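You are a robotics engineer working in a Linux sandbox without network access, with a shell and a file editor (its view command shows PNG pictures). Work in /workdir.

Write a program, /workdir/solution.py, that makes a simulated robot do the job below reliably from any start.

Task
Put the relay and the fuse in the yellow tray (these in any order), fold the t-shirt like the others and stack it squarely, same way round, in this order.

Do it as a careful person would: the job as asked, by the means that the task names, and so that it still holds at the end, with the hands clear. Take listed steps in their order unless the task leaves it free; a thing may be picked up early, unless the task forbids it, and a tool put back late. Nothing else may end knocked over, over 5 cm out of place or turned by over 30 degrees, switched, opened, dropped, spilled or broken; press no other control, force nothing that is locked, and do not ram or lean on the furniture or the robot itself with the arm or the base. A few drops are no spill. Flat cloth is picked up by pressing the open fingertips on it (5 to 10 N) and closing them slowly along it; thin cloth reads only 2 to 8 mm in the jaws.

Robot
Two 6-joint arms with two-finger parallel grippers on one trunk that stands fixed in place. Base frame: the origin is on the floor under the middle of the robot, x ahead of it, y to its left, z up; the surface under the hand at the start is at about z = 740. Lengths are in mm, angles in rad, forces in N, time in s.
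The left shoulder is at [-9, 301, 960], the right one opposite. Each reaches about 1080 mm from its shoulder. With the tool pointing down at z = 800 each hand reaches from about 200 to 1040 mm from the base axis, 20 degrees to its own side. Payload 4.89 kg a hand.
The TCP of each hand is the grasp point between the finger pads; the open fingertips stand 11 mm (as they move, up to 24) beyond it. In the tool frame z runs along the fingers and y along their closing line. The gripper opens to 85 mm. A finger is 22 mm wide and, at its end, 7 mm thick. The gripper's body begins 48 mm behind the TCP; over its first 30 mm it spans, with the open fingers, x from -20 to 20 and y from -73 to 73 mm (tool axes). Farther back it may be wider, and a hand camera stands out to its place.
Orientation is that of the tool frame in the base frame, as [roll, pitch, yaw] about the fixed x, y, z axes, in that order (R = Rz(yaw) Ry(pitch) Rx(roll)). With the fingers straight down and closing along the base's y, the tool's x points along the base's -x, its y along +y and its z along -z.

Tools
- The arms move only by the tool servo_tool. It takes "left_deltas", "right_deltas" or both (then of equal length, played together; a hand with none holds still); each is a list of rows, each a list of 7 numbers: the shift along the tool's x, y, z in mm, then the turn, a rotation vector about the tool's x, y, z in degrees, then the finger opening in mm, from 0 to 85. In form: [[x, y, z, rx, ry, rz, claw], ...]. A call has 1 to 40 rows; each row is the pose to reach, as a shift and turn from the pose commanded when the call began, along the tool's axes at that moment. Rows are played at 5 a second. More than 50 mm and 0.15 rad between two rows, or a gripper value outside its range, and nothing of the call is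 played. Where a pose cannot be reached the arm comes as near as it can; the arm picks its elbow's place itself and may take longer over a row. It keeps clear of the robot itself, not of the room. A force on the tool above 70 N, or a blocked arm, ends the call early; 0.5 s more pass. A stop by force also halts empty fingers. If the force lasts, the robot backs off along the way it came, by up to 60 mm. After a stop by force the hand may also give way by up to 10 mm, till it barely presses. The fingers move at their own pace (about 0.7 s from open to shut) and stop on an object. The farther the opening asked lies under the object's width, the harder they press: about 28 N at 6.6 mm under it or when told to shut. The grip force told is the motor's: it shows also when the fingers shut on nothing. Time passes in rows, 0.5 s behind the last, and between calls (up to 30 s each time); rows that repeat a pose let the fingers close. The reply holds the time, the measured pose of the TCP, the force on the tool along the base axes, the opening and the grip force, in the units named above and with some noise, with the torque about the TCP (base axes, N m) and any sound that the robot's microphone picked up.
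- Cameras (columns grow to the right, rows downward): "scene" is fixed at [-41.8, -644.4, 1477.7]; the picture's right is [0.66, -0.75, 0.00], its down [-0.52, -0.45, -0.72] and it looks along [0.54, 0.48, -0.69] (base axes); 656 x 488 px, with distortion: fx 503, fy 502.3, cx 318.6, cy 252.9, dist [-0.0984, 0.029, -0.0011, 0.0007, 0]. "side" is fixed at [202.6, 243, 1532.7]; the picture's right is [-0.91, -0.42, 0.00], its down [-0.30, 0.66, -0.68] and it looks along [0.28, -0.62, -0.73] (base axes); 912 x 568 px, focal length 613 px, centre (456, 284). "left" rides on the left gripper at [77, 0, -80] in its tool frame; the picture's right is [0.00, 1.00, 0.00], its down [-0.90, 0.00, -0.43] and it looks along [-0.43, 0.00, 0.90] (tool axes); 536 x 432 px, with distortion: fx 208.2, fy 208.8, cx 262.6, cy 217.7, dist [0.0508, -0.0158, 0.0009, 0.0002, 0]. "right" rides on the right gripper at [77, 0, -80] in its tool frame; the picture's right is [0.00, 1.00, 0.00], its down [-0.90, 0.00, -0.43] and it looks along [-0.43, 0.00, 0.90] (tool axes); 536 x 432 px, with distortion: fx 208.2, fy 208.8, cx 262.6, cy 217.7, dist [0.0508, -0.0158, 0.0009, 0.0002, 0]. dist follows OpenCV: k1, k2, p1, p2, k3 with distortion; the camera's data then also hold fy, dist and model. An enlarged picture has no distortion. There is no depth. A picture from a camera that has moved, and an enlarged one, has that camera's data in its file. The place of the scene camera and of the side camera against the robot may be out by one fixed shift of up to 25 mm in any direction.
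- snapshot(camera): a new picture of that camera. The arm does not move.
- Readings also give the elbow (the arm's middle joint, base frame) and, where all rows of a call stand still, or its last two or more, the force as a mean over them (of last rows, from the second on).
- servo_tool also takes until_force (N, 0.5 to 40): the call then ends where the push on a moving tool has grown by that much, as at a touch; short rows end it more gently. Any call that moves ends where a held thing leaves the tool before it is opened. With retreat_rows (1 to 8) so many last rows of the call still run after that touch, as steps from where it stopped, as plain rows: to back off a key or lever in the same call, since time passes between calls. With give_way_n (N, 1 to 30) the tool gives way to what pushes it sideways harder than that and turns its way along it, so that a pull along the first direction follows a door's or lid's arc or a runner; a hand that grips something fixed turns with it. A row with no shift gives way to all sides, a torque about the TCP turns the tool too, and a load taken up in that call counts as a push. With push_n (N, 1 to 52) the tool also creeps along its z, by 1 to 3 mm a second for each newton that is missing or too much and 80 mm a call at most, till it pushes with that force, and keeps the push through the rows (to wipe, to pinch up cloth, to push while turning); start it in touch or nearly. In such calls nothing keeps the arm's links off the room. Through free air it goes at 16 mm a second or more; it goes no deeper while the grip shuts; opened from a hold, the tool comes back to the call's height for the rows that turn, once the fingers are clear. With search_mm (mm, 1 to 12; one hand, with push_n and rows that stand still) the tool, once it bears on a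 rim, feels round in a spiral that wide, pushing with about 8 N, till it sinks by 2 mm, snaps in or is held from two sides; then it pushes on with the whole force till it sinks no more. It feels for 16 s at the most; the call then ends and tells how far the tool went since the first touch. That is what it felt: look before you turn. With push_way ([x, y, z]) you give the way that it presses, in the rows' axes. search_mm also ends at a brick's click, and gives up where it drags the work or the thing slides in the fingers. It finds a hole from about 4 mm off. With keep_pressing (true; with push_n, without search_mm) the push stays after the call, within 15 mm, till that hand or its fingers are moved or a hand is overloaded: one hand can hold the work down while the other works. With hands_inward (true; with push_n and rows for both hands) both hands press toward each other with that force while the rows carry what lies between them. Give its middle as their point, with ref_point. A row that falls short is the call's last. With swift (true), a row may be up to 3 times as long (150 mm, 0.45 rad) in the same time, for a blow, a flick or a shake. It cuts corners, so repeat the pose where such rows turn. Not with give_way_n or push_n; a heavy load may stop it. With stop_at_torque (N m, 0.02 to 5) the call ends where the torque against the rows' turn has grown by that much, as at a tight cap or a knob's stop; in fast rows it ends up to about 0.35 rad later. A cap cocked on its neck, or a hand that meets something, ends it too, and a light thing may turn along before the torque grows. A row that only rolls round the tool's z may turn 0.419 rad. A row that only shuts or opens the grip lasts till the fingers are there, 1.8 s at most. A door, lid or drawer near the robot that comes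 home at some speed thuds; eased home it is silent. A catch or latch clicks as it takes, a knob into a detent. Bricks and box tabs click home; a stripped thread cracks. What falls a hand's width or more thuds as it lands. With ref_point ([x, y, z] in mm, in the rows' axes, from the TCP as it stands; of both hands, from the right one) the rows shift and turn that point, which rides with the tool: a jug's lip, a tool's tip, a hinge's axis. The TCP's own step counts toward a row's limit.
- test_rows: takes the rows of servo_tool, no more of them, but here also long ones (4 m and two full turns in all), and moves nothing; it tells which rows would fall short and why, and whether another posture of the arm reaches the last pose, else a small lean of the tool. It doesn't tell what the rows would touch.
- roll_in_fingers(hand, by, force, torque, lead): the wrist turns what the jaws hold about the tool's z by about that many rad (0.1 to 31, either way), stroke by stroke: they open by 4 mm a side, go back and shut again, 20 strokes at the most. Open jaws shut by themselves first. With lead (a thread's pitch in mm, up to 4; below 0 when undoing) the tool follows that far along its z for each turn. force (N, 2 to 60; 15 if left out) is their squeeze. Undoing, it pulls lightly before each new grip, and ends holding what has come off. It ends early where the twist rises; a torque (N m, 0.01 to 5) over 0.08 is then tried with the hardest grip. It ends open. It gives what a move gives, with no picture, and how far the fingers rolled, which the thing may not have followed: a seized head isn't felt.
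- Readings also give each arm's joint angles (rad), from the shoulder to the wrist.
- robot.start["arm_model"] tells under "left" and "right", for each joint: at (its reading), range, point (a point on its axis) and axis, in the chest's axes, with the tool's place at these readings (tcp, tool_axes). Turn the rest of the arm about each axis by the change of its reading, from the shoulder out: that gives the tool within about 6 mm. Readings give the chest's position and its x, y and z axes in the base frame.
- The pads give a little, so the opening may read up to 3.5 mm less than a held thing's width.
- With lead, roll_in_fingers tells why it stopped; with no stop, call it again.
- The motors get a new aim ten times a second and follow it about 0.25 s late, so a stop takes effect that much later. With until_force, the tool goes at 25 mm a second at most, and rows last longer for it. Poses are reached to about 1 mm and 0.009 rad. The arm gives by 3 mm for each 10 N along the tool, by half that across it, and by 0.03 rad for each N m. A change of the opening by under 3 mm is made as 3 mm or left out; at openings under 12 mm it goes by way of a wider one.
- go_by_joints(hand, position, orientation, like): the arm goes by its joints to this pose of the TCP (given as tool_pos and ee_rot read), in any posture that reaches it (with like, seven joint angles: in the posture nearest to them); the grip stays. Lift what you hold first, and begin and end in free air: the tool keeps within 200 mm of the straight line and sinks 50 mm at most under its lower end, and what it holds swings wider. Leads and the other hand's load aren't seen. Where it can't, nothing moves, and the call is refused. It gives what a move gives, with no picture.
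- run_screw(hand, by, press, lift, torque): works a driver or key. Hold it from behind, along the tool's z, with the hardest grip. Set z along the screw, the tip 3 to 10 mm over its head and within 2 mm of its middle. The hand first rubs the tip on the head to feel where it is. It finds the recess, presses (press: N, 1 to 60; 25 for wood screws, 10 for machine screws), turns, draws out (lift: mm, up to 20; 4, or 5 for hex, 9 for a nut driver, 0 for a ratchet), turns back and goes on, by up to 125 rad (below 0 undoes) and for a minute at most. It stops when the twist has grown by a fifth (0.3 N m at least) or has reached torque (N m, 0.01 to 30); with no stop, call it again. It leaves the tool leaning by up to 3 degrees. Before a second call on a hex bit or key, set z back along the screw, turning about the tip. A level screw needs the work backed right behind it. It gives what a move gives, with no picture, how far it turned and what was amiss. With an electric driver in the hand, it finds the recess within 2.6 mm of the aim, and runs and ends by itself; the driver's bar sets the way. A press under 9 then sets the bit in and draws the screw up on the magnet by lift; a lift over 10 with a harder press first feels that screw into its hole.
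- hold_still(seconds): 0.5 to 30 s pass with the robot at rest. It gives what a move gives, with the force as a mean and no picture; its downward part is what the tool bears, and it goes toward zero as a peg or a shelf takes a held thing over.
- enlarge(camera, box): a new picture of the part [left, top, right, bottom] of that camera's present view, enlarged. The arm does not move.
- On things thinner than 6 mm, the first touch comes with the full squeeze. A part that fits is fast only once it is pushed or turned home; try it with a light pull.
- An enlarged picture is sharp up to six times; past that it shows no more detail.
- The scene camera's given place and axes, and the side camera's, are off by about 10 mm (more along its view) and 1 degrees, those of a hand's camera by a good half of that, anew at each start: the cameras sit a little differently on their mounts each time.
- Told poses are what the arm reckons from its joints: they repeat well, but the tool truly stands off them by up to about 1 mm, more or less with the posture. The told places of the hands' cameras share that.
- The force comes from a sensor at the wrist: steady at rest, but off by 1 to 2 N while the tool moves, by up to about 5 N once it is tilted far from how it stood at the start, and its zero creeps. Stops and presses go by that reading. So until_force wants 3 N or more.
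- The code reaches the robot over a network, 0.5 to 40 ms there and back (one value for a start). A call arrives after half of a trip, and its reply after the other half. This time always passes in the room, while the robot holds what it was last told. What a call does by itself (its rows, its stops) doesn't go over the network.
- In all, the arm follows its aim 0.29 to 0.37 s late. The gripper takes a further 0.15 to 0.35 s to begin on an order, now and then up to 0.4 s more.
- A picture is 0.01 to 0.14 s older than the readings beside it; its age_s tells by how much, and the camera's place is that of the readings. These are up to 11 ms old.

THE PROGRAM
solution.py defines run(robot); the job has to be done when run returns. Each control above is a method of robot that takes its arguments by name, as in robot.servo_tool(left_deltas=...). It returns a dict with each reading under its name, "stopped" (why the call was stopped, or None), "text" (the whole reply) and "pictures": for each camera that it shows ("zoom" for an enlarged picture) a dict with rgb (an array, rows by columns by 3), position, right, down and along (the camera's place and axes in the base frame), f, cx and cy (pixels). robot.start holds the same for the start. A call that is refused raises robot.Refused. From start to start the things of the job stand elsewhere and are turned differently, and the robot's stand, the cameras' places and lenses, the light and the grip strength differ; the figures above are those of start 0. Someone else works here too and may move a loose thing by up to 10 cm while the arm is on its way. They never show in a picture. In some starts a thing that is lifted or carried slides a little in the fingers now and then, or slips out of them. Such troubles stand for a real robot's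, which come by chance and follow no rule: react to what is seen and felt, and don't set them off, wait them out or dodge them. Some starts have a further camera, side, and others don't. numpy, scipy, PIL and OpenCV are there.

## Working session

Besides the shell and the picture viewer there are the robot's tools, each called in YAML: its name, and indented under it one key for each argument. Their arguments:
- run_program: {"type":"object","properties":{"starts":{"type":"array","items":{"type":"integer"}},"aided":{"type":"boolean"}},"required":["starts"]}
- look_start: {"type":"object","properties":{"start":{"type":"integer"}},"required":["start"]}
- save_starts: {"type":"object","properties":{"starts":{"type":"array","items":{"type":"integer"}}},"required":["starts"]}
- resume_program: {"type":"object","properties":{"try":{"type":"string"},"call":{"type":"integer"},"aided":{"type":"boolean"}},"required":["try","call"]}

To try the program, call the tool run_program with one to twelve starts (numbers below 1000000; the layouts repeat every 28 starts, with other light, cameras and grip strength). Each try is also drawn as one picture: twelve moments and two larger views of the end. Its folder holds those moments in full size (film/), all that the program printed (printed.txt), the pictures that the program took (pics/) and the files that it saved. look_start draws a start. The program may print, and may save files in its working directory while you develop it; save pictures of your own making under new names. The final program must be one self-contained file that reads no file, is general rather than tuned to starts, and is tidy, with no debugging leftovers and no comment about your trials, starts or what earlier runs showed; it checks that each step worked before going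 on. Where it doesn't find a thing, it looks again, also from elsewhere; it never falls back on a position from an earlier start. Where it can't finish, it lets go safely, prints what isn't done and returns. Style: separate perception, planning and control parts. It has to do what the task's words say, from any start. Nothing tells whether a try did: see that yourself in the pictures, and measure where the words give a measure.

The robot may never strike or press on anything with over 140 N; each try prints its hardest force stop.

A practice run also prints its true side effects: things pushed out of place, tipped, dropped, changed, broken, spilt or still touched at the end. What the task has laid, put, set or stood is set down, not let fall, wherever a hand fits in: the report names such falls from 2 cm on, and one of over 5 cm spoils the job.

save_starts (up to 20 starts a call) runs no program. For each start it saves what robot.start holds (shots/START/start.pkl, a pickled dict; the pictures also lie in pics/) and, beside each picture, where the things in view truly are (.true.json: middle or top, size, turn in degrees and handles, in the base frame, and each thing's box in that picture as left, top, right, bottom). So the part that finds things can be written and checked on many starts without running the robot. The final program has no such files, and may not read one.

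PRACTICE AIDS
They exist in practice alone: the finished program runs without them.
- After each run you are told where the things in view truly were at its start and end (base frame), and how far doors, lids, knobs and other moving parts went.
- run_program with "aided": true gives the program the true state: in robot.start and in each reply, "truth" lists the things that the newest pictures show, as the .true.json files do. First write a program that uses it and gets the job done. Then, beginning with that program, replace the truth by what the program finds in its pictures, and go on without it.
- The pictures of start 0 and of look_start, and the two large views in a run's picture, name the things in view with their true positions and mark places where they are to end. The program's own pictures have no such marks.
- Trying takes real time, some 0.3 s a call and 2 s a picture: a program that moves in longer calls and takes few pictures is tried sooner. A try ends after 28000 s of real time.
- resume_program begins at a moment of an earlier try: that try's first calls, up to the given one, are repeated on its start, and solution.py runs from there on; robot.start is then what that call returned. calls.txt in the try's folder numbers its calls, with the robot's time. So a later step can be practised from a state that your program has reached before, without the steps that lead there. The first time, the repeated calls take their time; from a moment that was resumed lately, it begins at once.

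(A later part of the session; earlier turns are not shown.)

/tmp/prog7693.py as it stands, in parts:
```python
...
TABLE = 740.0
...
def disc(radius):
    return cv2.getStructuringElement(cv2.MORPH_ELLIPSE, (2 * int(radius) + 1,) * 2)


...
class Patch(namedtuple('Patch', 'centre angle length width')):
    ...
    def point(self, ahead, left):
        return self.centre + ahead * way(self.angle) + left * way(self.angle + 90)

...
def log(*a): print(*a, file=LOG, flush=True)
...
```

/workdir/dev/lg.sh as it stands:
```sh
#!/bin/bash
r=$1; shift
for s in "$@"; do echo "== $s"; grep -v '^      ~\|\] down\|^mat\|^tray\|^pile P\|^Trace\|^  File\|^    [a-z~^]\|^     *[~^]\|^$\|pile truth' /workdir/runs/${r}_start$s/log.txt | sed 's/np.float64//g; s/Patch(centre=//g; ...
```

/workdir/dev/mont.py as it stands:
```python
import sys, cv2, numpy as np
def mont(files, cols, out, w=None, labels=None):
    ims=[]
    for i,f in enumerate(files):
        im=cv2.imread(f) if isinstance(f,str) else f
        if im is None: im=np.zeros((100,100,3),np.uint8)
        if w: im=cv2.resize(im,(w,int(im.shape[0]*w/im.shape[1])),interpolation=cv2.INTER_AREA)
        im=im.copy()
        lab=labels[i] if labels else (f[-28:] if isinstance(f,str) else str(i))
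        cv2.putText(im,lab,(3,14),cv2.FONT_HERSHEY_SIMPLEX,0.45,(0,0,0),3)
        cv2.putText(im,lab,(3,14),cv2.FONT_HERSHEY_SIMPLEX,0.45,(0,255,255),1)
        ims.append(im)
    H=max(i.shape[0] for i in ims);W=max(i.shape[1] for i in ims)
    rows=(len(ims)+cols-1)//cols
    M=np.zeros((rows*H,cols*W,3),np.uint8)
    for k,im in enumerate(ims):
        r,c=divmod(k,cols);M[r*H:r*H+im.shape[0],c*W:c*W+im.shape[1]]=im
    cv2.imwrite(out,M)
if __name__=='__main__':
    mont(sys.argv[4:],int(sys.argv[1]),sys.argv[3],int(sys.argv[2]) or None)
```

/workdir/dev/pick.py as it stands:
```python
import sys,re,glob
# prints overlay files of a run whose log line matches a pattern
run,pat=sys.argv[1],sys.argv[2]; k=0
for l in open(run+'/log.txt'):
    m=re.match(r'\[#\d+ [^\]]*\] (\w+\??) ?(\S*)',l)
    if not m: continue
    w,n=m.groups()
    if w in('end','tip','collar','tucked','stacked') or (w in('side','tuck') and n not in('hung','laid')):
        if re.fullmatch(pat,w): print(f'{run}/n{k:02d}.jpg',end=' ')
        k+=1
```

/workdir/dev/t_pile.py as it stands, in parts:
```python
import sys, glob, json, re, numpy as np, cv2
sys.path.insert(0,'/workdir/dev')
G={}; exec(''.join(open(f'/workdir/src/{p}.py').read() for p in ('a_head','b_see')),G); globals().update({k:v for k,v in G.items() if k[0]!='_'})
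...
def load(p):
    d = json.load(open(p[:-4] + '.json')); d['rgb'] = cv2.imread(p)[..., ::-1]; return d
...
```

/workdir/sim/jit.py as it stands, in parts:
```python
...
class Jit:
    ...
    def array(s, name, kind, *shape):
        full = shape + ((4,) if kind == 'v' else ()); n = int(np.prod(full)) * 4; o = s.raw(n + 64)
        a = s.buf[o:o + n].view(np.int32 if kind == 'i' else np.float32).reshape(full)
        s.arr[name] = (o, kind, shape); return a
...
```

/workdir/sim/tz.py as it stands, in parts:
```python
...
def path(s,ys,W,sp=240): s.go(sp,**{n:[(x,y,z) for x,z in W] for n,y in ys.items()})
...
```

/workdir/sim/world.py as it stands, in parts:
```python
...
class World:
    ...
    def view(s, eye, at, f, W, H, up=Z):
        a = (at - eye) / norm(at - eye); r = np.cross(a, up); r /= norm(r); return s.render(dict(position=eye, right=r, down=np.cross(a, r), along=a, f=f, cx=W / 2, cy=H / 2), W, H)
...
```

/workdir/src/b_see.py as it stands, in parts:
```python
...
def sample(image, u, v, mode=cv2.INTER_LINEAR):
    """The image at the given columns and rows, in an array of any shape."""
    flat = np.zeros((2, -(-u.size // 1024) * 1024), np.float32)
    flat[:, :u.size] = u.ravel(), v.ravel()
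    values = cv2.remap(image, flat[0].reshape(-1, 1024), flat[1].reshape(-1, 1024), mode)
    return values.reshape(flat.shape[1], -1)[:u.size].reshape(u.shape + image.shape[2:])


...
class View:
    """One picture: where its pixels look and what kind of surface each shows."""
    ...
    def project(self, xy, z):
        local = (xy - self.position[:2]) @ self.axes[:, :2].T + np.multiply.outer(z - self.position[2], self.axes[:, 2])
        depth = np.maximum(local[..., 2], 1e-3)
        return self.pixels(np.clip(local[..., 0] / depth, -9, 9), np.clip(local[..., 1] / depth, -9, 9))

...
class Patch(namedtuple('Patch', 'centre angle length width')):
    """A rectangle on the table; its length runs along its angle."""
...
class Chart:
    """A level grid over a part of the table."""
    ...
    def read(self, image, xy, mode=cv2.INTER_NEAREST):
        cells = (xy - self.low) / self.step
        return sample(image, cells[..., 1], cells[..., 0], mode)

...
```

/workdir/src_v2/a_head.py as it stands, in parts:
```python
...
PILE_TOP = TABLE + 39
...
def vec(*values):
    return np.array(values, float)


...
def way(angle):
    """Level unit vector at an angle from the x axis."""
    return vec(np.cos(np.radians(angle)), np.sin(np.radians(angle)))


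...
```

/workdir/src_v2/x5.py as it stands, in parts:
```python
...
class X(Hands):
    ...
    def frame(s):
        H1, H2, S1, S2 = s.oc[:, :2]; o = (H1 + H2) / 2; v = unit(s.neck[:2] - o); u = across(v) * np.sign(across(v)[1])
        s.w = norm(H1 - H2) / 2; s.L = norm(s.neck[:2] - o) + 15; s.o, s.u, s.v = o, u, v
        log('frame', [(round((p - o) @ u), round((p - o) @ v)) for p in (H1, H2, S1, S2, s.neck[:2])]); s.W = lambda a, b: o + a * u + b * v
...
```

```bash
cd /workdir && python3 dev/mont.py 3 660 view/a.jpg runs/018_start19/n0{3,4,5,7,9}.jpg runs/018_start19/n13.jpg runs/018_start19/n17.jpg runs/018_start19/n20.jpg runs/018_start22/n03.jpg runs/018_start22/n05.jpg runs/018_start22/n07.jpg runs/018_start22/n10.jpg runs/018_start22/n13.jpg runs/018_start22/n15.jpg runs/018_start22/n17.jpg
```

```text
(no output)
```

View /workdir/view/a.jpg

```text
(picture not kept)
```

```bash
cd /workdir && ls runs/018_start18 | head -40; tail -30 runs/018_start18/printed.txt | cut -c1-900; grep -A3 'stacked\|stack laid\|stack 35' runs/018_start18/log.txt | cut -c1-260; grep -A2 '\] pile' runs/018_start18/log.txt | cut -c1-230 | head -60
```

```text
calls.txt
film
film.png
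log.txt
n00.jpg
n01.jpg
n02.jpg
n03.jpg
n04.jpg
n05.jpg
n06.jpg
n07.jpg
n08.jpg
n09.jpg
n10.jpg
n11.jpg
n12.jpg
pics
printed.txt
solution.py
Starting the shirt over: a move was cut short: stopped in row 4 (right hand): the held thing left the tool; the commanded pose is now the measured one.
[#175 t=284.2 real=2829] stack 35 {'right': ([ 488.9, -160.7,  762.5,  -89. ,    0. ,   -0. ,   44. ]), 'left': ([484.5,  84.8, 762.5, -89. ,   0. ,  -0. ,  44. ])} |
[#178 t=290.2 real=2856] down | L 484 85 765 -89 0 -0 F-0,0,5 g43.2 R 489 -161 762 -89 0 -0 F-1,-0,7 g43.7
[#179 t=292.6 real=2892] shut | L 506 85 769 -89 0 -0 F-1,-0,3 g6.5 R 511 -160 766 -89 0 -0 F-1,0,4 g6.5
[#183 t=297.5 real=2964] stack hung | L 510 -326 1341 -74 31 -37 F-2,-2,-1 g4.7 R 588 -576 1349 -74 0 0 F-1,2,-0 g6.0
--
[#185 t=302.0 real=3033] stack laid | L 473 -350 827 -74 24 -0 F-1,-0,1 g4.7 R 538 -590 826 -74 29 8 F0,-1,-1 g6.0
      ~ 703,-577,781 634,-582,786 700,-475,789 589,-516,780 689,-620,781 top 821
[#191 t=307.1 real=3061] stacked [-15.8  -7.2   2.    9.6] |
      ~ 703,-577,781 634,-582,785 700,-475,789 589,-516,780 690,-620,781 top 820
      pile truth [([646.0, -462.0], -74.0), ([642.0, -470.0], -73.0)]
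[#193 t=309.5 real=3065] push [14  7] -> Patch(centre=([ 672.4, -563.5]), angle=(-74.3783258509759), length=372.0, width=286.0) |
[#45 t=54.5 real=166] pile Patch(centre=([ 570.8, -783.4]), angle=(-2.2257531469660563), length=372.0, width=286.0) |
      pile truth [([561.0, -783.0], -2.0), ([577.0, -784.0], -5.0)]
[#52 t=68.3 real=712] hung | L 485 -348 1550 -39 55 -71 F-3,2,-1 g5.2
--
[#153 t=226.8 real=2743] pile Patch(centre=([ 551.5, -662.3]), angle=(16.334816301451077), length=372.0, width=286.0) |
      pile truth [([542.0, -668.0], 16.0), ([555.0, -664.0], 13.0)]
[#153 t=226.8 real=2744] push [17  3] -> Patch(centre=([ 566.2, -704.8]), angle=(21.859766468784017), length=372.0, width=286.0) |
[#157 t=236.2 real=2756] pile Patch(centre=([ 566.9, -695.5]), angle=(24.103314511966346), length=372.0, width=286.0) |
      pile truth [([561.0, -702.0], 24.0)]
[#157 t=236.2 real=2757] push [ 3 12] -> Patch(centre=([ 593.6, -527.5]), angle=(-42.19608749602891), length=372.0, width=286.0) |
[#161 t=249.0 real=2775] pile Patch(centre=([ 596.9, -520.5]), angle=(-40.267565792099774), length=372.0, width=286.0) |
      pile truth [([594.0, -518.0], -40.0)]
[#161 t=249.0 real=2776] push [2 6] -> Patch(centre=([ 652.9, -590.2]), angle=(-62.10427359632043), length=372.0, width=286.0) |
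[#165 t=259.5 real=2789] pile Patch(centre=([ 654.6, -592.6]), angle=(-57.64290494042111), length=372.0, width=286.0) |
      pile truth [([653.0, -587.0], -58.0), ([646.0, -593.0], -57.0)]
[#165 t=259.5 real=2790] push [0 8] -> Patch(centre=([ 618.3, -479.5]), angle=(-86.75851534604865), length=372.0, width=286.0) |
[#169 t=271.2 real=2805] pile Patch(centre=([ 602.1, -479.3]), angle=(-79.64651588641885), length=372.0, width=286.0) |
      pile truth [([603.0, -474.0], -79.0)]
[#169 t=271.2 real=2806] push [19  3] -> Patch(centre=([ 645.9, -469.1]), angle=(-74.12156571908592), length=372.0, width=286.0) |
[#173 t=280.6 real=2822] pile Patch(centre=([ 648.9, -467.1]), angle=(-74.16108223314413), length=372.0, width=286.0) |
      pile truth [([646.0, -462.0], -74.0)]
[#173 t=280.6 real=2824] strain 18 |
--
[#197 t=319.1 real=3105] pile Patch(centre=([ 662.8, -561. ]), angle=(-75.5179267656346), length=372.0, width=286.0) |
      pile truth [([669.0, -558.0], -75.0), ([665.0, -564.0], -75.0)]
[#197 t=319.1 real=3105] push [27  1] -> Patch(centre=([ 677.1, -556.6]), angle=(-69.99297659830167), length=372.0, width=286.0) |
[#201 t=327.5 real=3128] pile Patch(centre=([ 677.3, -556.4]), angle=(-70.98016200940984), length=372.0, width=286.0) |
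      pile truth [([682.0, -553.0], -71.0), ([674.0, -559.0], -70.0)]
[#201 t=327.5 real=3128] push [25 12] -> Patch(centre=([ 572.9, -690.8]), angle=(-4.680760001414583), length=372.0, width=286.0) |
[#205 t=339.7 real=3216] pile Patch(centre=([ 582.2, -694. ]), angle=(-11.080122711135644), length=372.0, width=286.0) |
      pile truth [([575.0, -692.0], -11.0), ([581.0, -697.0], -12.0)]
[#205 t=339.7 real=3217] push [17  4] -> Patch(centre=([ 574.5, -753.5]), angle=(-3.7135224880250606), length=372.0, width=286.0) |
[#209 t=348.3 real=3254] pile Patch(centre=([ 574.1, -749.8]), angle=(-3.4684870969484196), length=372.0, width=286.0) |
      pile truth [([571.0, -746.0], -3.0), ([579.0, -750.0], -4.0)]
[#209 t=348.3 real=3254] push [15  4] -> Patch(centre=([ 577.7, -689.9]), angle=(-3.4684870969484196), length=372.0, width=286.0) |
[#213 t=356.5 real=3298] pile Patch(centre=([ 576.9, -688.9]), angle=(-2.0905030836791214), length=372.0, width=286.0) |
      pile truth [([571.0, -688.0], -2.0), ([580.0, -692.0], -3.0)]
[#213 t=356.5 real=3298] done |
```

```bash
cd /workdir && W=150 dev/lg.sh 018 14 16 26 | grep -v 'push\|pile\|stop\|hung\|end |\|laid\|draped' | head -150; python3 dev/mont.py 4 490 view/a.jpg $(for s in 14 16 26; do python3 dev/pick.py runs/018_start$s 'collar|tucked|stacked'; done)
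```

```text
== 14
layout 14 {'attempts': 2}
[#34 t=40.9 r108] parts done |
home array([ 665.7, -555. ]), (-0.8)
[#62 t=83.5 r1295] shut | L 585 139 1035 -28 0 -25 F1,-0,-1 g4.4 R 555 -41 765 72 0 0 F1,0,2 g4.0
[#72 t=98.0 r1580] shut | L 593 132 767 -72 0 -0 F-1,-0,4 g6.8 R 585 -266 1180 72 0 25 F0,1,-1 g3.6
[#75 t=104.2 r1677] stretched | L 1030 163 1255 -72 73 -13 F-1,-1,-1 g6.0 R 1030 -487 1255 72 51 -8 F0,-1,0 g3.6
[#81 t=112.1 r1789] collar 0.68 ([ 876.2, -369.8]), (132.8) |
 face True 0.0 [876.1, -369.8, 132.8]
[#82 t=112.1 r1790] side 566 |
[#87 t=120.7 r1877] shut | L 497 149 765 -47 0 -0 F0,0,3 g5.2 R 943 -196 766 -38 11 -9 F-1,-1,4 g3.2
[#97 t=133.7 r2071] collar 0.58 ([ 704.7, -463.1]), (83.8) |
 face True 0.0 [704.7, -463.0, 83.8]
[#98 t=133.7 r2072] flat? [588. 630. 645.] [ 207.5 -144.5 194. -135.5] |
[#98 t=133.7 r2072] side 554 |
[#102 t=141.8 r2127] shut | L 864 152 765 -96 -0 -0 F0,1,2 g4.8 R 880 -402 767 -96 -0 -0 F1,0,2 g3.2
[#112 t=156.0 r2261] collar 0.63 ([ 701.2, -456.5]), (83.4) |
 face True 0.0 [701.1, -456.5, 83.4]
[#113 t=156.0 r2262] flat? [594. 636. 645.] [ 218. -141.5 225.5 -135.5] |
[#113 t=156.0 r2262] side 556 |
[#117 t=164.2 r2320] shut | L 862 160 765 -97 -0 -0 F1,0,3 g4.8 R 877 -396 767 -97 -0 -0 F1,0,3 g3.2
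[#127 t=177.2 r2456] collar 0.63 ([ 700.5, -455.5]), (83.0) |
 face True 0.0 [700.5, -455.4, 83.0]
[#128 t=177.2 r2457] flat? [595.5 634.5 655.5] [ 212. -140. 240.5 -132.5] |
[#128 t=177.2 r2457] tip |
[#132 t=185.2 r2508] shut | L 876 184 765 43 0 0 F0,0,2 g4.0
[#141 t=199.5 r2661] shut | L 585 69 1100 43 0 -25 F1,-0,-1 g3.6 R 632 -345 765 -61 0 -0 F-0,0,1 g3.6
[#152 t=215.3 r2798] shut | L 630 112 765 -111 -0 -0 F-1,1,2 g4.4 R 585 -266 1180 -61 0 25 F-0,1,-1 g3.6
[#155 t=221.6 r2856] stretched | L 1030 163 1255 -95 73 -13 F-2,-0,-1 g4.0 R 1030 -487 1255 -10 51 -8 F-0,-1,-0 g3.6
[#161 t=229.6 r2926] collar 0.48 ([507.7, -20. ]), (9.1) |
[#161 t=229.6 r2926] tip |
[#164 t=236.8 r2965] shut | L 541 151 767 -89 0 -0 F-1,1,2 g4.4
[#172 t=248.6 r3086] shut | L 585 69 1100 -89 0 -25 F1,-0,-1 g4.4 R 544 -359 767 101 -0 0 F4,1,10 g6.8
[#183 t=263.6 r3265] shut | L 584 60 765 -83 0 -0 F-1,1,2 g3.6 R 585 -266 1180 101 0 25 F0,1,-2 g4.8
[#186 t=269.8 r3343] stretched | L 1030 163 1255 -83 73 -13 F-2,-1,-1 g3.2 R 1030 -487 1255 95 51 -8 F-0,-0,-0 g4.8
[#192 t=278.7 r3441] collar 0.45 ([ 490.3, -273.6]), (-2.6) |
[#192 t=278.7 r3441] tip |
[#196 t=286.0 r3470] shut | L 533 168 763 -45 0 -0 F-4,-1,6 g2.4
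[#204 t=297.7 r3606] shut | L 585 69 1100 -45 0 -25 F1,-1,-1 g2.4 R 535 -321 767 82 0 0 F2,0,6 g8.0
[#215 t=313.7 r3796] shut | L 662 -13 765 -124 -0 -0 F0,-0,3 g2.4 R 585 -266 1180 82 0 25 F0,1,-1 g6.0
[#218 t=320.1 r3868] stretched | L 1030 163 1255 -95 73 -13 F-1,-2,-1 g2.4 R 1030 -487 1255 82 51 -8 F0,2,0 g4.8
[#224 t=328.6 r3942] collar 0.51 ([ 841.5, -447.6]), (143.6) |
 face True 0.0 [841.5, -447.6, 143.6]
[#225 t=328.6 r3943] side 535 |
[#229 t=335.6 r3995] shut | L 484 99 765 -36 0 -0 F1,1,2 g3.2 R 877 -265 763 -36 0 -0 F1,1,6 g3.2
[#239 t=348.3 r4124] collar 0.61 ([ 706. , -477.5]), (94.6) |
 face True 0.051 [705.9, -477.4, 94.6]
[#240 t=348.3 r4125] flat? [651. 633. 619.5] [ 228.5 -185. 212. -231.5] |
[#240 t=348.3 r4125] tuck 33 0 {'right': ([ 477.5, -129.3, 762.5, 4.1, 0. , 0. , 44. ]), 'left': ([ 836.5, -103.3, 764.4, 4.1, 12. , 0.9, 44. ])} |
[#244 t=357.3 r4187] shut | L 838 -125 764 4 12 1 F-0,2,4 g7.2 R 479 -151 767 4 0 0 F1,2,4 g5.2
[#253 t=371.4 r4284] tucked 0.50 ([ 709.6, -200.4]), (93.1) [390. 375. 376.5] |
ABORT
== 16
layout 16 {'attempts': 2, 'again': [{}]}
[#34 t=37.9 r113] parts done |
home array([ 655.5, -674.6]), (6.0)
[#61 t=80.2 r1352] shut | L 647 52 1035 -35 -9 -23 F1,1,-2 g6.4 R 538 -153 767 78 0 0 F2,-0,3 g5.1
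~~~~~~~~~~~~^^
[#84 t=120.0 r1886] shut | L 623 -14 1100 -38 -9 -23 F1,2,-3 g6.4 R 490 -306 767 92 -0 0 F1,1,1 g3.5
[#94 t=133.9 r2124] shut | L 567 20 767 -75 0 -0 F-1,-0,10 g6.4 R 560 -354 1180 92 0 25 F0,1,-0 g3.2
[#97 t=139.9 r2200] stretched | L 990 105 1255 -75 62 -16 F1,-7,-1 g4.8 R 990 -545 1255 92 43 -10 F0,3,-2 g3.2
[#103 t=148.1 r2278] collar 0.48 ([418.4, -42.6]), (-1.2) |
[#103 t=148.1 r2278] tip |
[#107 t=155.2 r2299] shut | R 437 -521 763 76 0 0 F2,0,4 g3.5
[#115 t=167.2 r2431] shut | L 563 70 767 -77 0 -0 F-2,-1,4 g8.3 R 560 -354 1100 76 0 25 F0,1,0 g3.5
[#126 t=182.6 r2579] shut | L 623 -14 1180 -77 -9 -23 F1,1,-3 g7.0 R 458 -316 765 58 0 0 F1,0,3 g4.5
[#129 t=188.9 r2650] stretched | L 990 105 1255 -77 62 -16 F1,-4,-1 g6.7 R 990 -545 1255 58 43 -10 F0,2,-2 g3.8
[#135 t=198.0 r2748] collar 0.51 ([834.3, -88.8]), (-149.4) |
 face True 0.005 [834.3, -88.7, -149.4]
[#136 t=198.0 r2749] tip |
[#139 t=205.4 r2798] shut | R 452 100 767 116 -0 0 F2,1,4 g9.0
[#147 t=216.7 r2914] shut | L 592 -91 767 -111 -0 -0 F-1,0,2 g4.5 R 560 -354 1180 116 0 25 F1,1,-1 g7.7
[#150 t=222.7 r2983] stretched | L 990 105 1255 -95 62 -16 F1,-5,-1 g2.9 R 990 -545 1255 95 43 -10 F0,2,-3 g7.0
[#156 t=232.9 r3072] collar 0.51 ([ 661.1, -559. ]), (125.0) |
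 face False 0.0 [661.0, -559.0, 125.0]
[#157 t=232.9 r3073] side 564 |
[#161 t=241.1 r3124] shut | L 446 76 763 -55 0 -0 F2,1,6 g4.5 R 753 -397 767 -55 0 -0 F1,1,3 g3.8
[#171 t=253.6 r3243] collar 0.55 ([ 735.8, -492.6]), (109.9) |
 face True 0.0 [735.8, -492.6, 109.9]
[#172 t=253.6 r3244] flat? [532.5 628.5 591. ] [ 189.5 -210.5 143. -191. ] |
[#172 t=253.6 r3244] side 443 |
[#172 t=253.6 r3244] tip |
[#176 t=261.8 r3292] shut | R 390 99 765 100 -0 0 F0,1,0 g4.5
[#184 t=272.9 r3439] shut | L 617 18 767 -101 -0 -0 F-2,-1,9 g6.1 R 560 -354 1100 100 0 25 F1,1,-0 g3.5
[#194 t=287.3 r3601] shut | L 623 -14 1180 -101 -9 -23 F2,2,-3 g3.2 R 593 -310 767 69 0 0 F1,0,1 g4.8
[#197 t=293.3 r3665] stretched | L 990 105 1255 -95 62 -16 F1,-5,-1 g2.9 R 990 -545 1255 69 43 -10 F0,2,-3 g4.8
[#203 t=301.5 r3732] collar 0.55 ([712.6, 73.8]), (-124.3) |
 face True 0.0 [712.6, 73.7, -124.3]
[#204 t=301.5 r3733] tip |
[#207 t=308.6 r3790] shut | R 502 129 767 78 0 0 F1,0,3 g6.4
[#215 t=320.9 r3921] shut | L 505 -1 767 -81 0 -0 F-0,-1,2 g5.1 R 560 -354 1180 78 0 25 F0,1,-0 g6.1
[#218 t=327.2 r4001] stretched | L 990 105 1255 -81 62 -16 F2,-5,-2 g4.8 R 990 -545 1255 78 43 -10 F0,2,-3 g5.8
[#224 t=336.1 r4111] collar 0.78 ([ 694.6, -523.2]), (119.9) |
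 face False 0.0 [694.5, -523.1, 119.9]
[#225 t=336.1 r4112] side 578 |
[#229 t=343.2 r4163] shut | L 445 86 765 -60 0 -0 F-0,-0,3 g6.4 R 800 -370 767 -60 0 -0 F1,1,2 g3.5
ABORT
== 26
layout 26 {'attempts': 2, 'gap': 30}
[#36 t=43.3 r130] parts done |
home array([ 483.2, -572.7]), (4.3)
[#63 t=86.5 r1388] shut | L 540 153 1035 -38 0 -25 F0,0,-2 g5.2 R 554 -50 767 111 -0 0 F-0,-1,13 g8.4
[#73 t=102.3 r1737] shut | L 586 84 767 -104 -0 -0 F-3,1,8 g6.8 R 540 -252 1180 111 0 25 F0,1,2 g6.0
[#76 t=107.8 r1842] stretched | L 795 202 1255 -95 16 -3 F-1,-2,-2 g6.8 R 795 -448 1255 95 6 -1 F-0,2,-0 g6.0
[#82 t=116.0 r1985] collar 0.55 ([ 442.9, -354.1]), (144.8) |
 face True 0.0 [442.9, -354.1, 144.8]
[#83 t=116.0 r1986] side 403 |
[#83 t=116.0 r1986] tip |
[#86 t=125.4 r2052] shut | L 303 -471 767 -124 -1 -2 F-2,3,5 g4.4
WHY [('left', (12.0), [303.0, -471.0, 767.0, -124.0, 0.0, -5.0, 0.0], 'low', (68.0), 'wall', (435.0)), ('right', (103.0), [517.0, -428.0, 1214.0, 46.0
WHY [('left', (8.0), [421.0, -359.0, 1275.0, -124.0, 17.0, -25.0, 0.0], 'low', (68.0), 'wall', (329.0)), ('right', (112.0), [516.0, -500.0, 1181.0, 75
[#87 t=125.4 r2054] TROUBLE the arms have no room for a move | L 303 -471 767 -124 -1 -2 F-2,3,5 g4.4
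<run_path>.Trouble: the arms have no room for a move
[#93 t=134.2 r2108] collar 0.57 ([ 443.6, -357.3]), (145.9) |
 face True 0.0 [443.6, -357.2, 145.9]
[#94 t=134.2 r2109] side 404 |
[#94 t=134.2 r2109] tip |
[#97 t=142.8 r2157] shut | L 310 -480 768 -126 -4 -5 F-2,2,4 g4.0
WHY [('left', (12.0), [310.0, -480.0, 768.0, -126.0, -2.0, -9.0, 0.0], 'low', (68.0), 'wall', (421.0)), ('right', (103.0), [517.0, -428.0, 1214.0, 46.
WHY [('left', (8.0), [310.0, -480.0, 855.0, -126.0, 0.0, -9.0, 0.0], 'low', (68.0), 'wall', (329.0)), ('right', (112.0), [516.0, -501.0, 1181.0, 75.0,
[#98 t=142.8 r2160] TROUBLE the arms have no room for a move | L 310 -480 768 -126 -4 -5 F-2,2,4 g4.0
<run_path>.Trouble: the arms have no room for a move
SHIRT the shirt is not folded and stacked
[#107 t=158.7 r2223] done |
```

View /workdir/view/a.jpg

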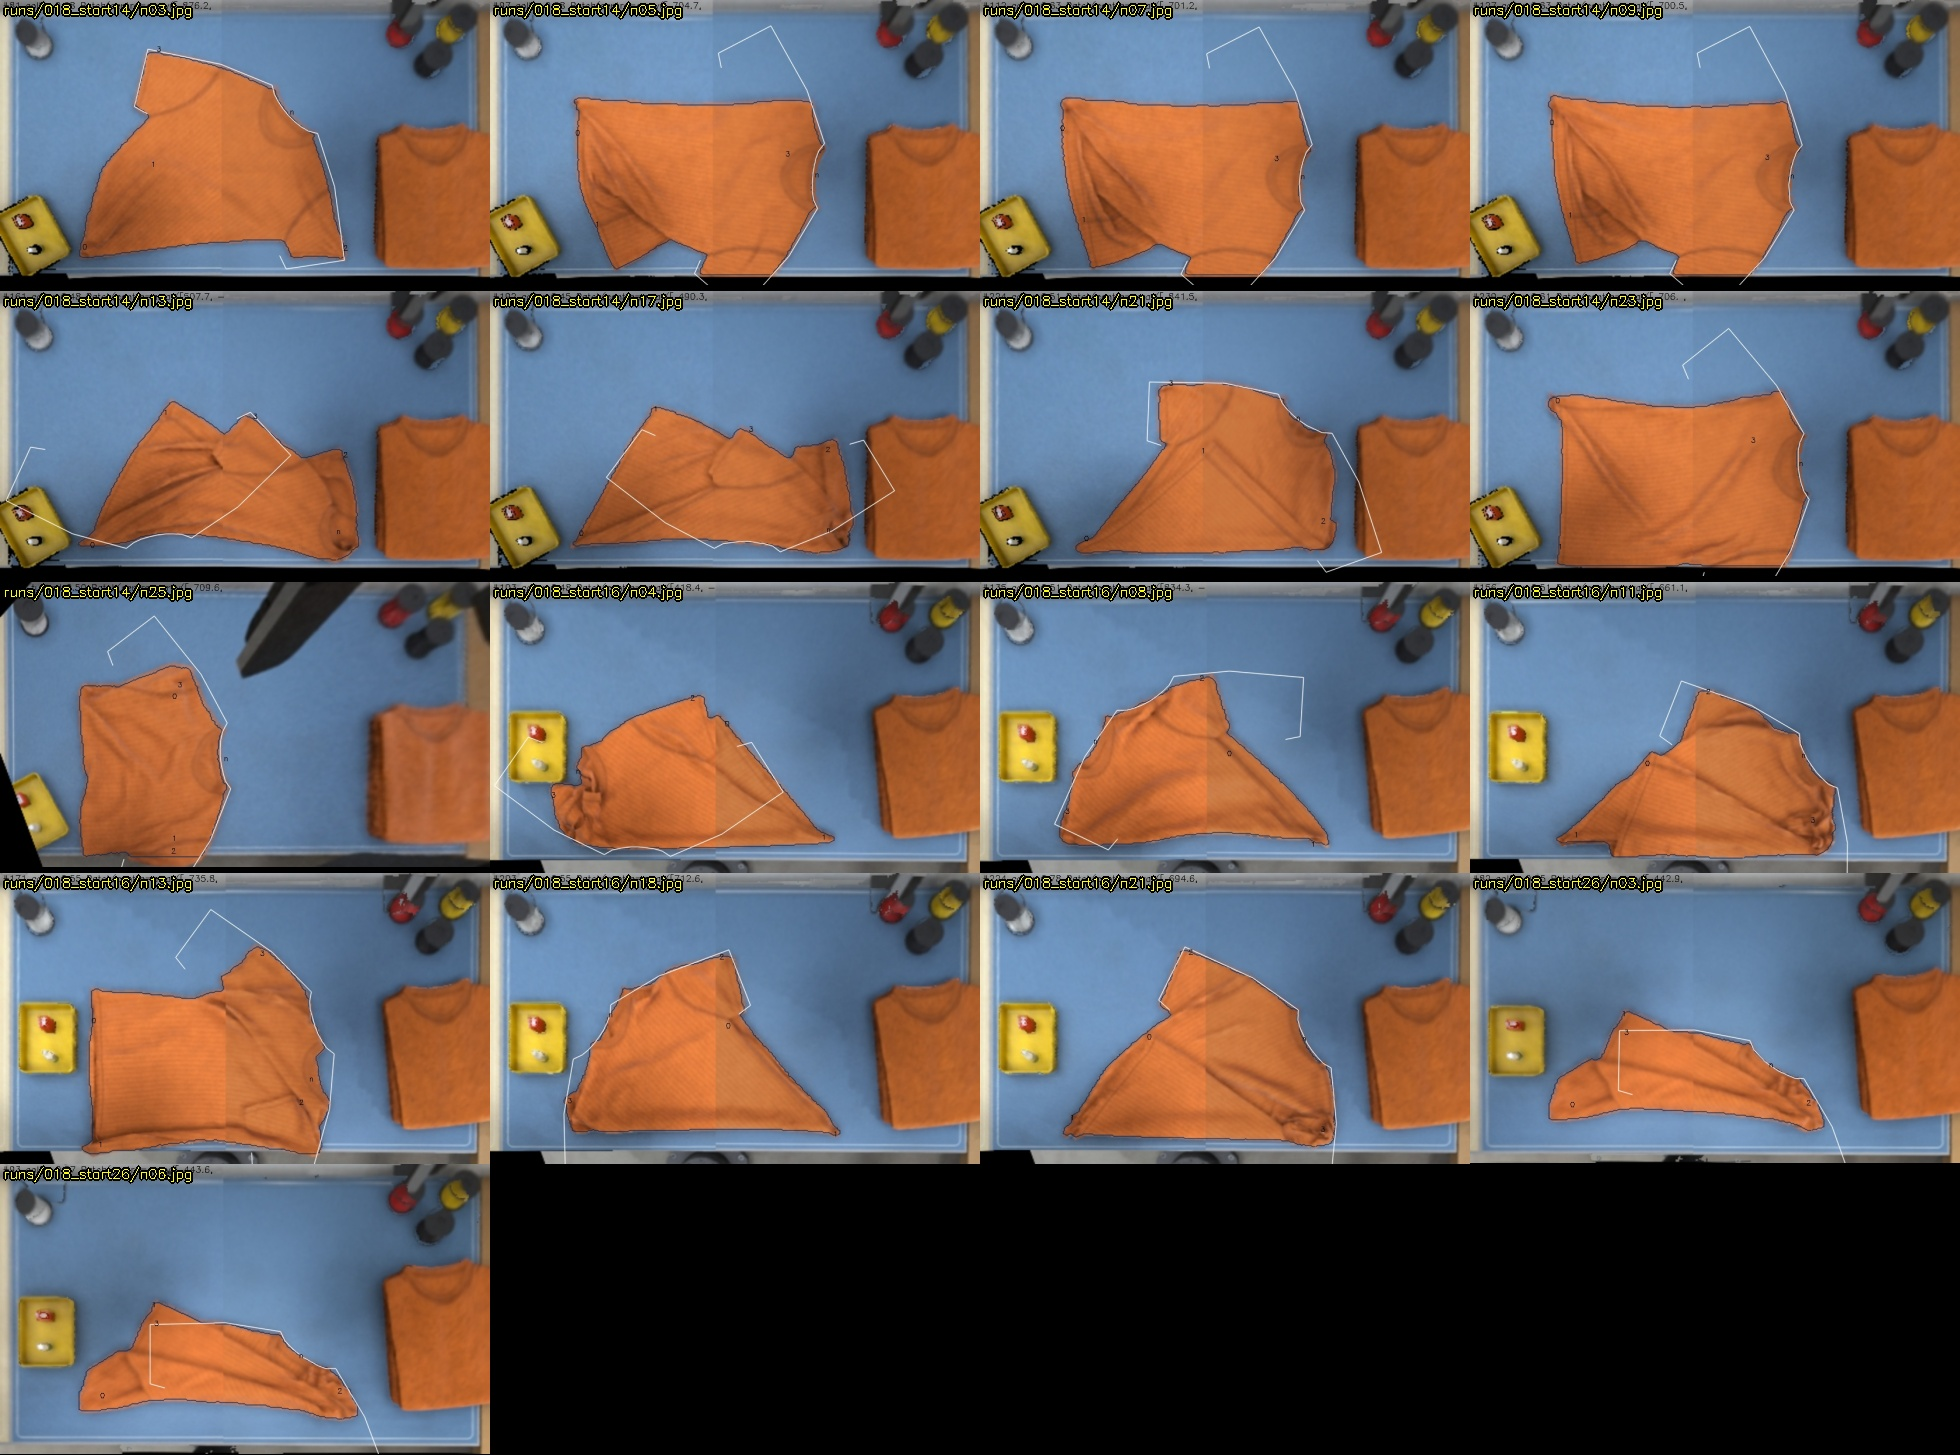

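```bash
cd /workdir && ls runs/018_start18/pics | tail -22 | tr '\n' ' '; ls runs/018_start22/pics | tail -40 | tr '\n' ' '; grep -n 'enlarge' runs/018_start18/calls.txt runs/018_start22/calls.txt | cut -c1-150; ls dev; sed -n 1,40p dev/pics.py; cat runs/018_start18/pics/$(ls runs/018_start18/pics | grep zoom | grep json | tail -1)
```

```text
212_scene.json 212_scene.png 215_right.json 215_right.png 216_zoom.json 216_zoom.png 217_scene.json 217_scene.png 218_side.json 218_side.png 220_right.json 220_right.png 224_right.json 224_right.png 229_right.json 229_right.png 233_right.json 233_right.png 238_right.json 238_right.png 242_right.json 242_right.png 229_right.json 229_right.png 234_right.json 234_right.png 238_right.json 238_right.png 243_right.json 243_right.png 245_right.json 245_right.png 253_scene.json 253_scene.png 254_side.json 254_side.png 256_scene.json 256_scene.png 259_right.json 259_right.png 260_zoom.json 260_zoom.png 261_scene.json 261_scene.png 262_side.json 262_side.png 269_scene.json 269_scene.png 270_side.json 270_side.png 272_scene.json 272_scene.png 275_right.json 275_right.png 276_zoom.json 276_zoom.png 277_scene.json 277_scene.png 278_side.json 278_side.png 280_right.json 280_right.png runs/018_start18/calls.txt:104:104 149.3 s enlarge
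runs/018_start18/calls.txt:119:119 169.2 s enlarge
runs/018_start18/calls.txt:134:134 191.6 s enlarge
runs/018_start18/calls.txt:189:189 307.1 s enlarge
runs/018_start22/calls.txt:99:99 148.7 s enlarge
runs/018_start22/calls.txt:114:114 170.0 s enlarge
runs/018_start22/calls.txt:128:128 190.3 s enlarge
runs/018_start22/calls.txt:150:150 226.3 s enlarge
runs/018_start22/calls.txt:173:173 267.6 s enlarge
runs/018_start22/calls.txt:187:187 287.4 s enlarge
runs/018_start22/calls.txt:230:230 370.8 s enlarge
runs/018_start22/calls.txt:246:246 392.3 s enlarge
col.py
e1.py
e2.py
e3.py
e4.py
fing.py
k.py
lg.sh
lib.py
lib0.py
lib1.py
mock0.py
mont.py
ortho.py
ov.py
pick.py
pics.py
t_collar.py
t_kin.py
t_parts.py
t_pile.py
t_see.py
t_stack.py
t_wood.py
import sys,re,glob,json,os
# pictures of a camera taken just before log lines that match a pattern
run,pat,cam=sys.argv[1:4]
calls=[l.split() for l in open(run+'/calls.txt')]
P=sorted(f for f in glob.glob(run+'/pics/*.png') if not os.path.basename(f).startswith('000'))
shots=[int(c[0]) for c in calls if c[3] in('snapshot','enlarge')]
for l in open(run+'/log.txt'):
    m=re.match(r'\[#(\d+) [^\]]*\] (.*)',l)
    if m and re.match(pat,m[2]):
        n=int(m[1]); c=[p for s,p in zip(shots,P) if n-2<=s<=n and cam in p]
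        if c: print(c[-1],end=' ')
{"position": [649.3, -466.8, 1314.5], "right": [-0.4572, 0.8802, 0.1273], "down": [0.8591, 0.4, 0.3194], "along": [0.2302, 0.2554, -0.939], "f": 398.9, "cx": 315.1, "cy": 398.9, "age_s": 0.039}
```

```bash
cd /workdir && cat > dev/t_end.py <<'E'
import sys,json,numpy as np,cv2
from PIL import Image
src=''.join(open('/workdir/src/'+f).read() for f in ('a_head.py','b_see.py','b2_cloth.py'))
exec(src)
def pic(p):
    d=json.load(open(p[:-4]+'.json')); d['rgb']=np.array(Image.open(p).convert('RGB')); return d
def top(p,pile,z,m=70,gain=4):
    v=View(pic(p)); g=Chart((-186-m,-143-m),(186+m,143+m),1.0).xy[::-1,::-1]
    xy=pile.centre+g@np.array([way(pile.angle),way(pile.angle+90)])
    im=sample(v.rgb,*v.project(xy,z)); 
    sh=np.log(im[...,0]+im[...,1]+10); hp=cv2.GaussianBlur(sh,(0,0),1.5)-cv2.GaussianBlur(sh,(0,0),10)
    out=np.clip(im*.9,0,255).astype('u1')[...,::-1].copy(); h=np.clip(128+hp*255*gain,0,255).astype('u1'); h=cv2.cvtColor(h,8)
    for o in (out,h):
        for (x,y) in [(m,m),(m+286,m),(m,m+372),(m+286,m+372),(m+143,m),(m+143,m+372)]: cv2.drawMarker(o,(x,y),(255,255,0),0,12,1)
    return np.hstack([out,h])
if __name__=='__main__':
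    R='/workdir/runs/'
    a=top(R+'018_start18/pics/216_zoom.png',Patch(vec(646,-462),-74.,372,286),PILE_TOP+14)
    b=top(R+'018_start18/pics/215_right.png',Patch(vec(646,-462),-74.,372,286),PILE_TOP+14)
    c=top(R+'018_start18/pics/242_right.png',Patch(vec(571,-688),-2.,372,286),PILE_TOP+14)
    d=top(R+'018_start18/pics/053_right.png',Patch(vec(561,-783),-2.,372,286),PILE_TOP) if 0 else c*0
    cv2.imwrite('/workdir/view/a.jpg',np.vstack([np.hstack([a,b]),np.hstack([c,d])]))
E
python3 dev/t_end.py; ls runs/018_start18/film
```

```text
00_0s.png
01_26s.png
02_53s.png
03_78s.png
04_105s.png
05_120s.png
06_153s.png
07_183s.png
08_205s.png
09_264s.png
10_302s.png
11_357s.png
```

View /workdir/view/a.jpg

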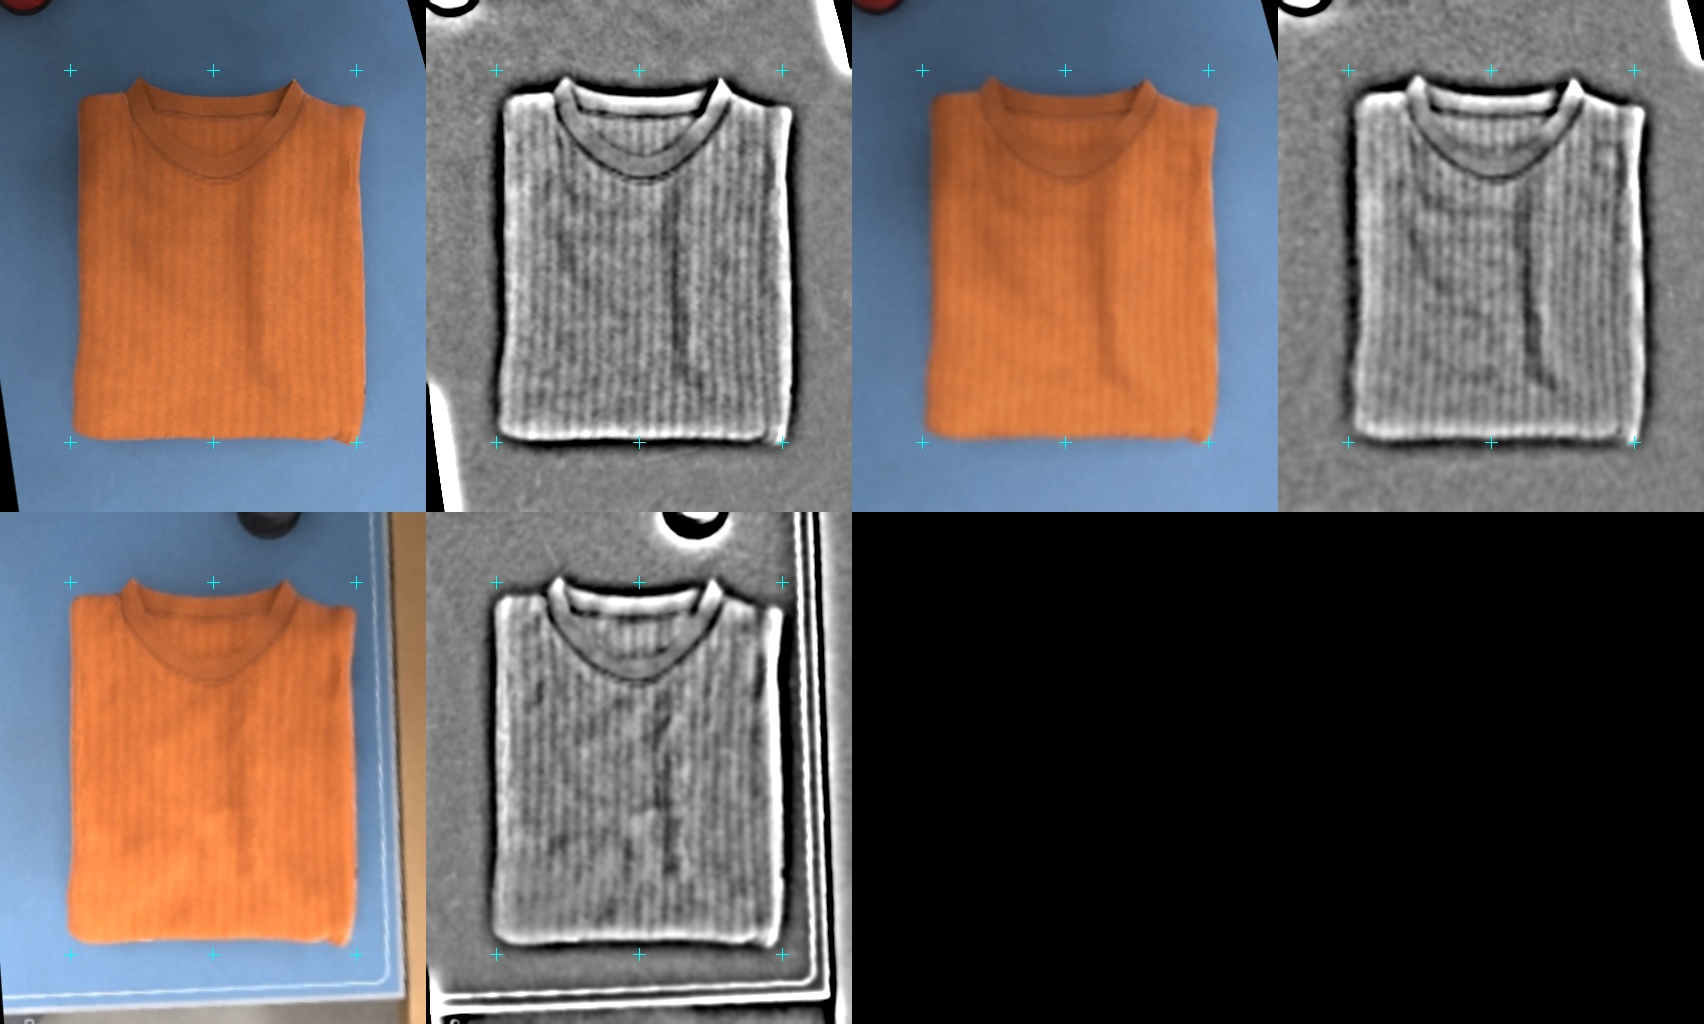

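```bash
cd /workdir && cat > dev/t_crease.py <<'E'
import sys,re,glob,os
sys.path.insert(0,'/workdir/dev')
from t_end import *
def shots(run):
    calls=[l.split() for l in open(run+'/calls.txt')]
    P=sorted(f for f in glob.glob(run+'/pics/*.png') if not os.path.basename(f).startswith('000'))
    return dict(zip([int(c[0]) for c in calls if c[3] in('snapshot','enlarge')],P))
def ridge(view,frame,level):
    g=Chart((0,-150),(372,150),2.0).xy
    xy=frame.centre+g@np.array([way(frame.angle),way(frame.angle+90)])
    sh=np.log(sample(view.rgb[...,:2].sum(-1),*view.project(xy,level))+10)
    sh=cv2.GaussianBlur(sh,(0,0),sigmaX=1.8,sigmaY=1.2)
    r=cv2.morphologyEx(sh,cv2.MORPH_BLACKHAT,disc(6))
    panel=(g[...,0]<345)&(abs(g[...,1])<122)&(g[...,0]>45)&(np.hypot(g[...,0]/128,g[...,1]/112)>1)
    return sh,r,panel
T=[]
for run in sorted(glob.glob('/workdir/runs/018_*')):
    S=shots(run)
    for l in open(run+'/log.txt'):
        m=re.match(r'\[#(\d+) [^\]]*\] (collar|tucked) ([\d.]+) Patch\(centre=\(\[(.*?)\]\), angle=\(?([-\d.]+)',l)
        if m and abs(float(m[5])-90)<12:
            n=int(m[1]); f=Patch(vec(*map(float,m[4].split(','))),float(m[5]),0,0); v=View(pic(S[n]))
            sh,r,p=ridge(v,f,TABLE+5); T.append((run[-7:]+' %d'%n,sh,r,p))
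R='/workdir/runs/'
for f,P in [('018_start18/pics/215_right.png',Patch(vec(646,-462),-74.,372,286)),('018_start18/pics/216_zoom.png',Patch(vec(646,-462),-74.,372,286))]+[('018_start22/pics/'+k,None) for k in ('259_right.png','260_zoom.png','276_zoom.png')]:
    if P is None:
        l=[l for l in open(R+'018_start22/log.txt') if 'pile truth' in l][-1]; c=eval(l.split('truth')[1])[0]; P=Patch(vec(*c[0]),c[1],372,286)
    T.append((f[-16:],)+ridge(View(pic(R+f)),Patch(P.point(186,0),P.angle+180,0,0),PILE_TOP+14))
ims=[]
for name,sh,r,p in T:
    a=np.clip(128+(sh-np.median(sh))*600,0,255).astype('u1'); b=np.clip(r*p*2500,0,255).astype('u1')
    im=cv2.cvtColor(cv2.resize(np.hstack([a,b]),None,fx=1.5,fy=1.5),8)
    t='%s %.3f %.3f'%(name,np.percentile(r[p],98),(r[p]>.035).mean()); print(t)
    cv2.putText(im,t,(3,14),0,.5,(0,255,255),1); ims.append(im)
while len(ims)%4: ims.append(ims[0]*0)
cv2.imwrite('/workdir/view/a.jpg',np.vstack([np.hstack(ims[i:i+4]) for i in range(0,len(ims),4)]))
E
python3 dev/t_crease.py
```

```text
start14 97 0.025 0.009
start14 112 0.021 0.003
start14 127 0.026 0.011
start14 239 0.067 0.084
start14 253 0.082 0.126
start18 118 0.092 0.137
start18 133 0.065 0.054
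start18 147 0.034 0.018
start18 175 0.038 0.026
start19 97 0.120 0.213
start19 115 0.103 0.140
start19 130 0.112 0.143
start22 113 0.177 0.251
start22 186 0.106 0.131
start22 200 0.056 0.039
start22 216 0.043 0.027
cs/215_right.png 0.071 0.073
ics/216_zoom.png 0.062 0.061
cs/259_right.png 0.232 0.103
ics/260_zoom.png 0.281 0.105
ics/276_zoom.png 0.053 0.036
```

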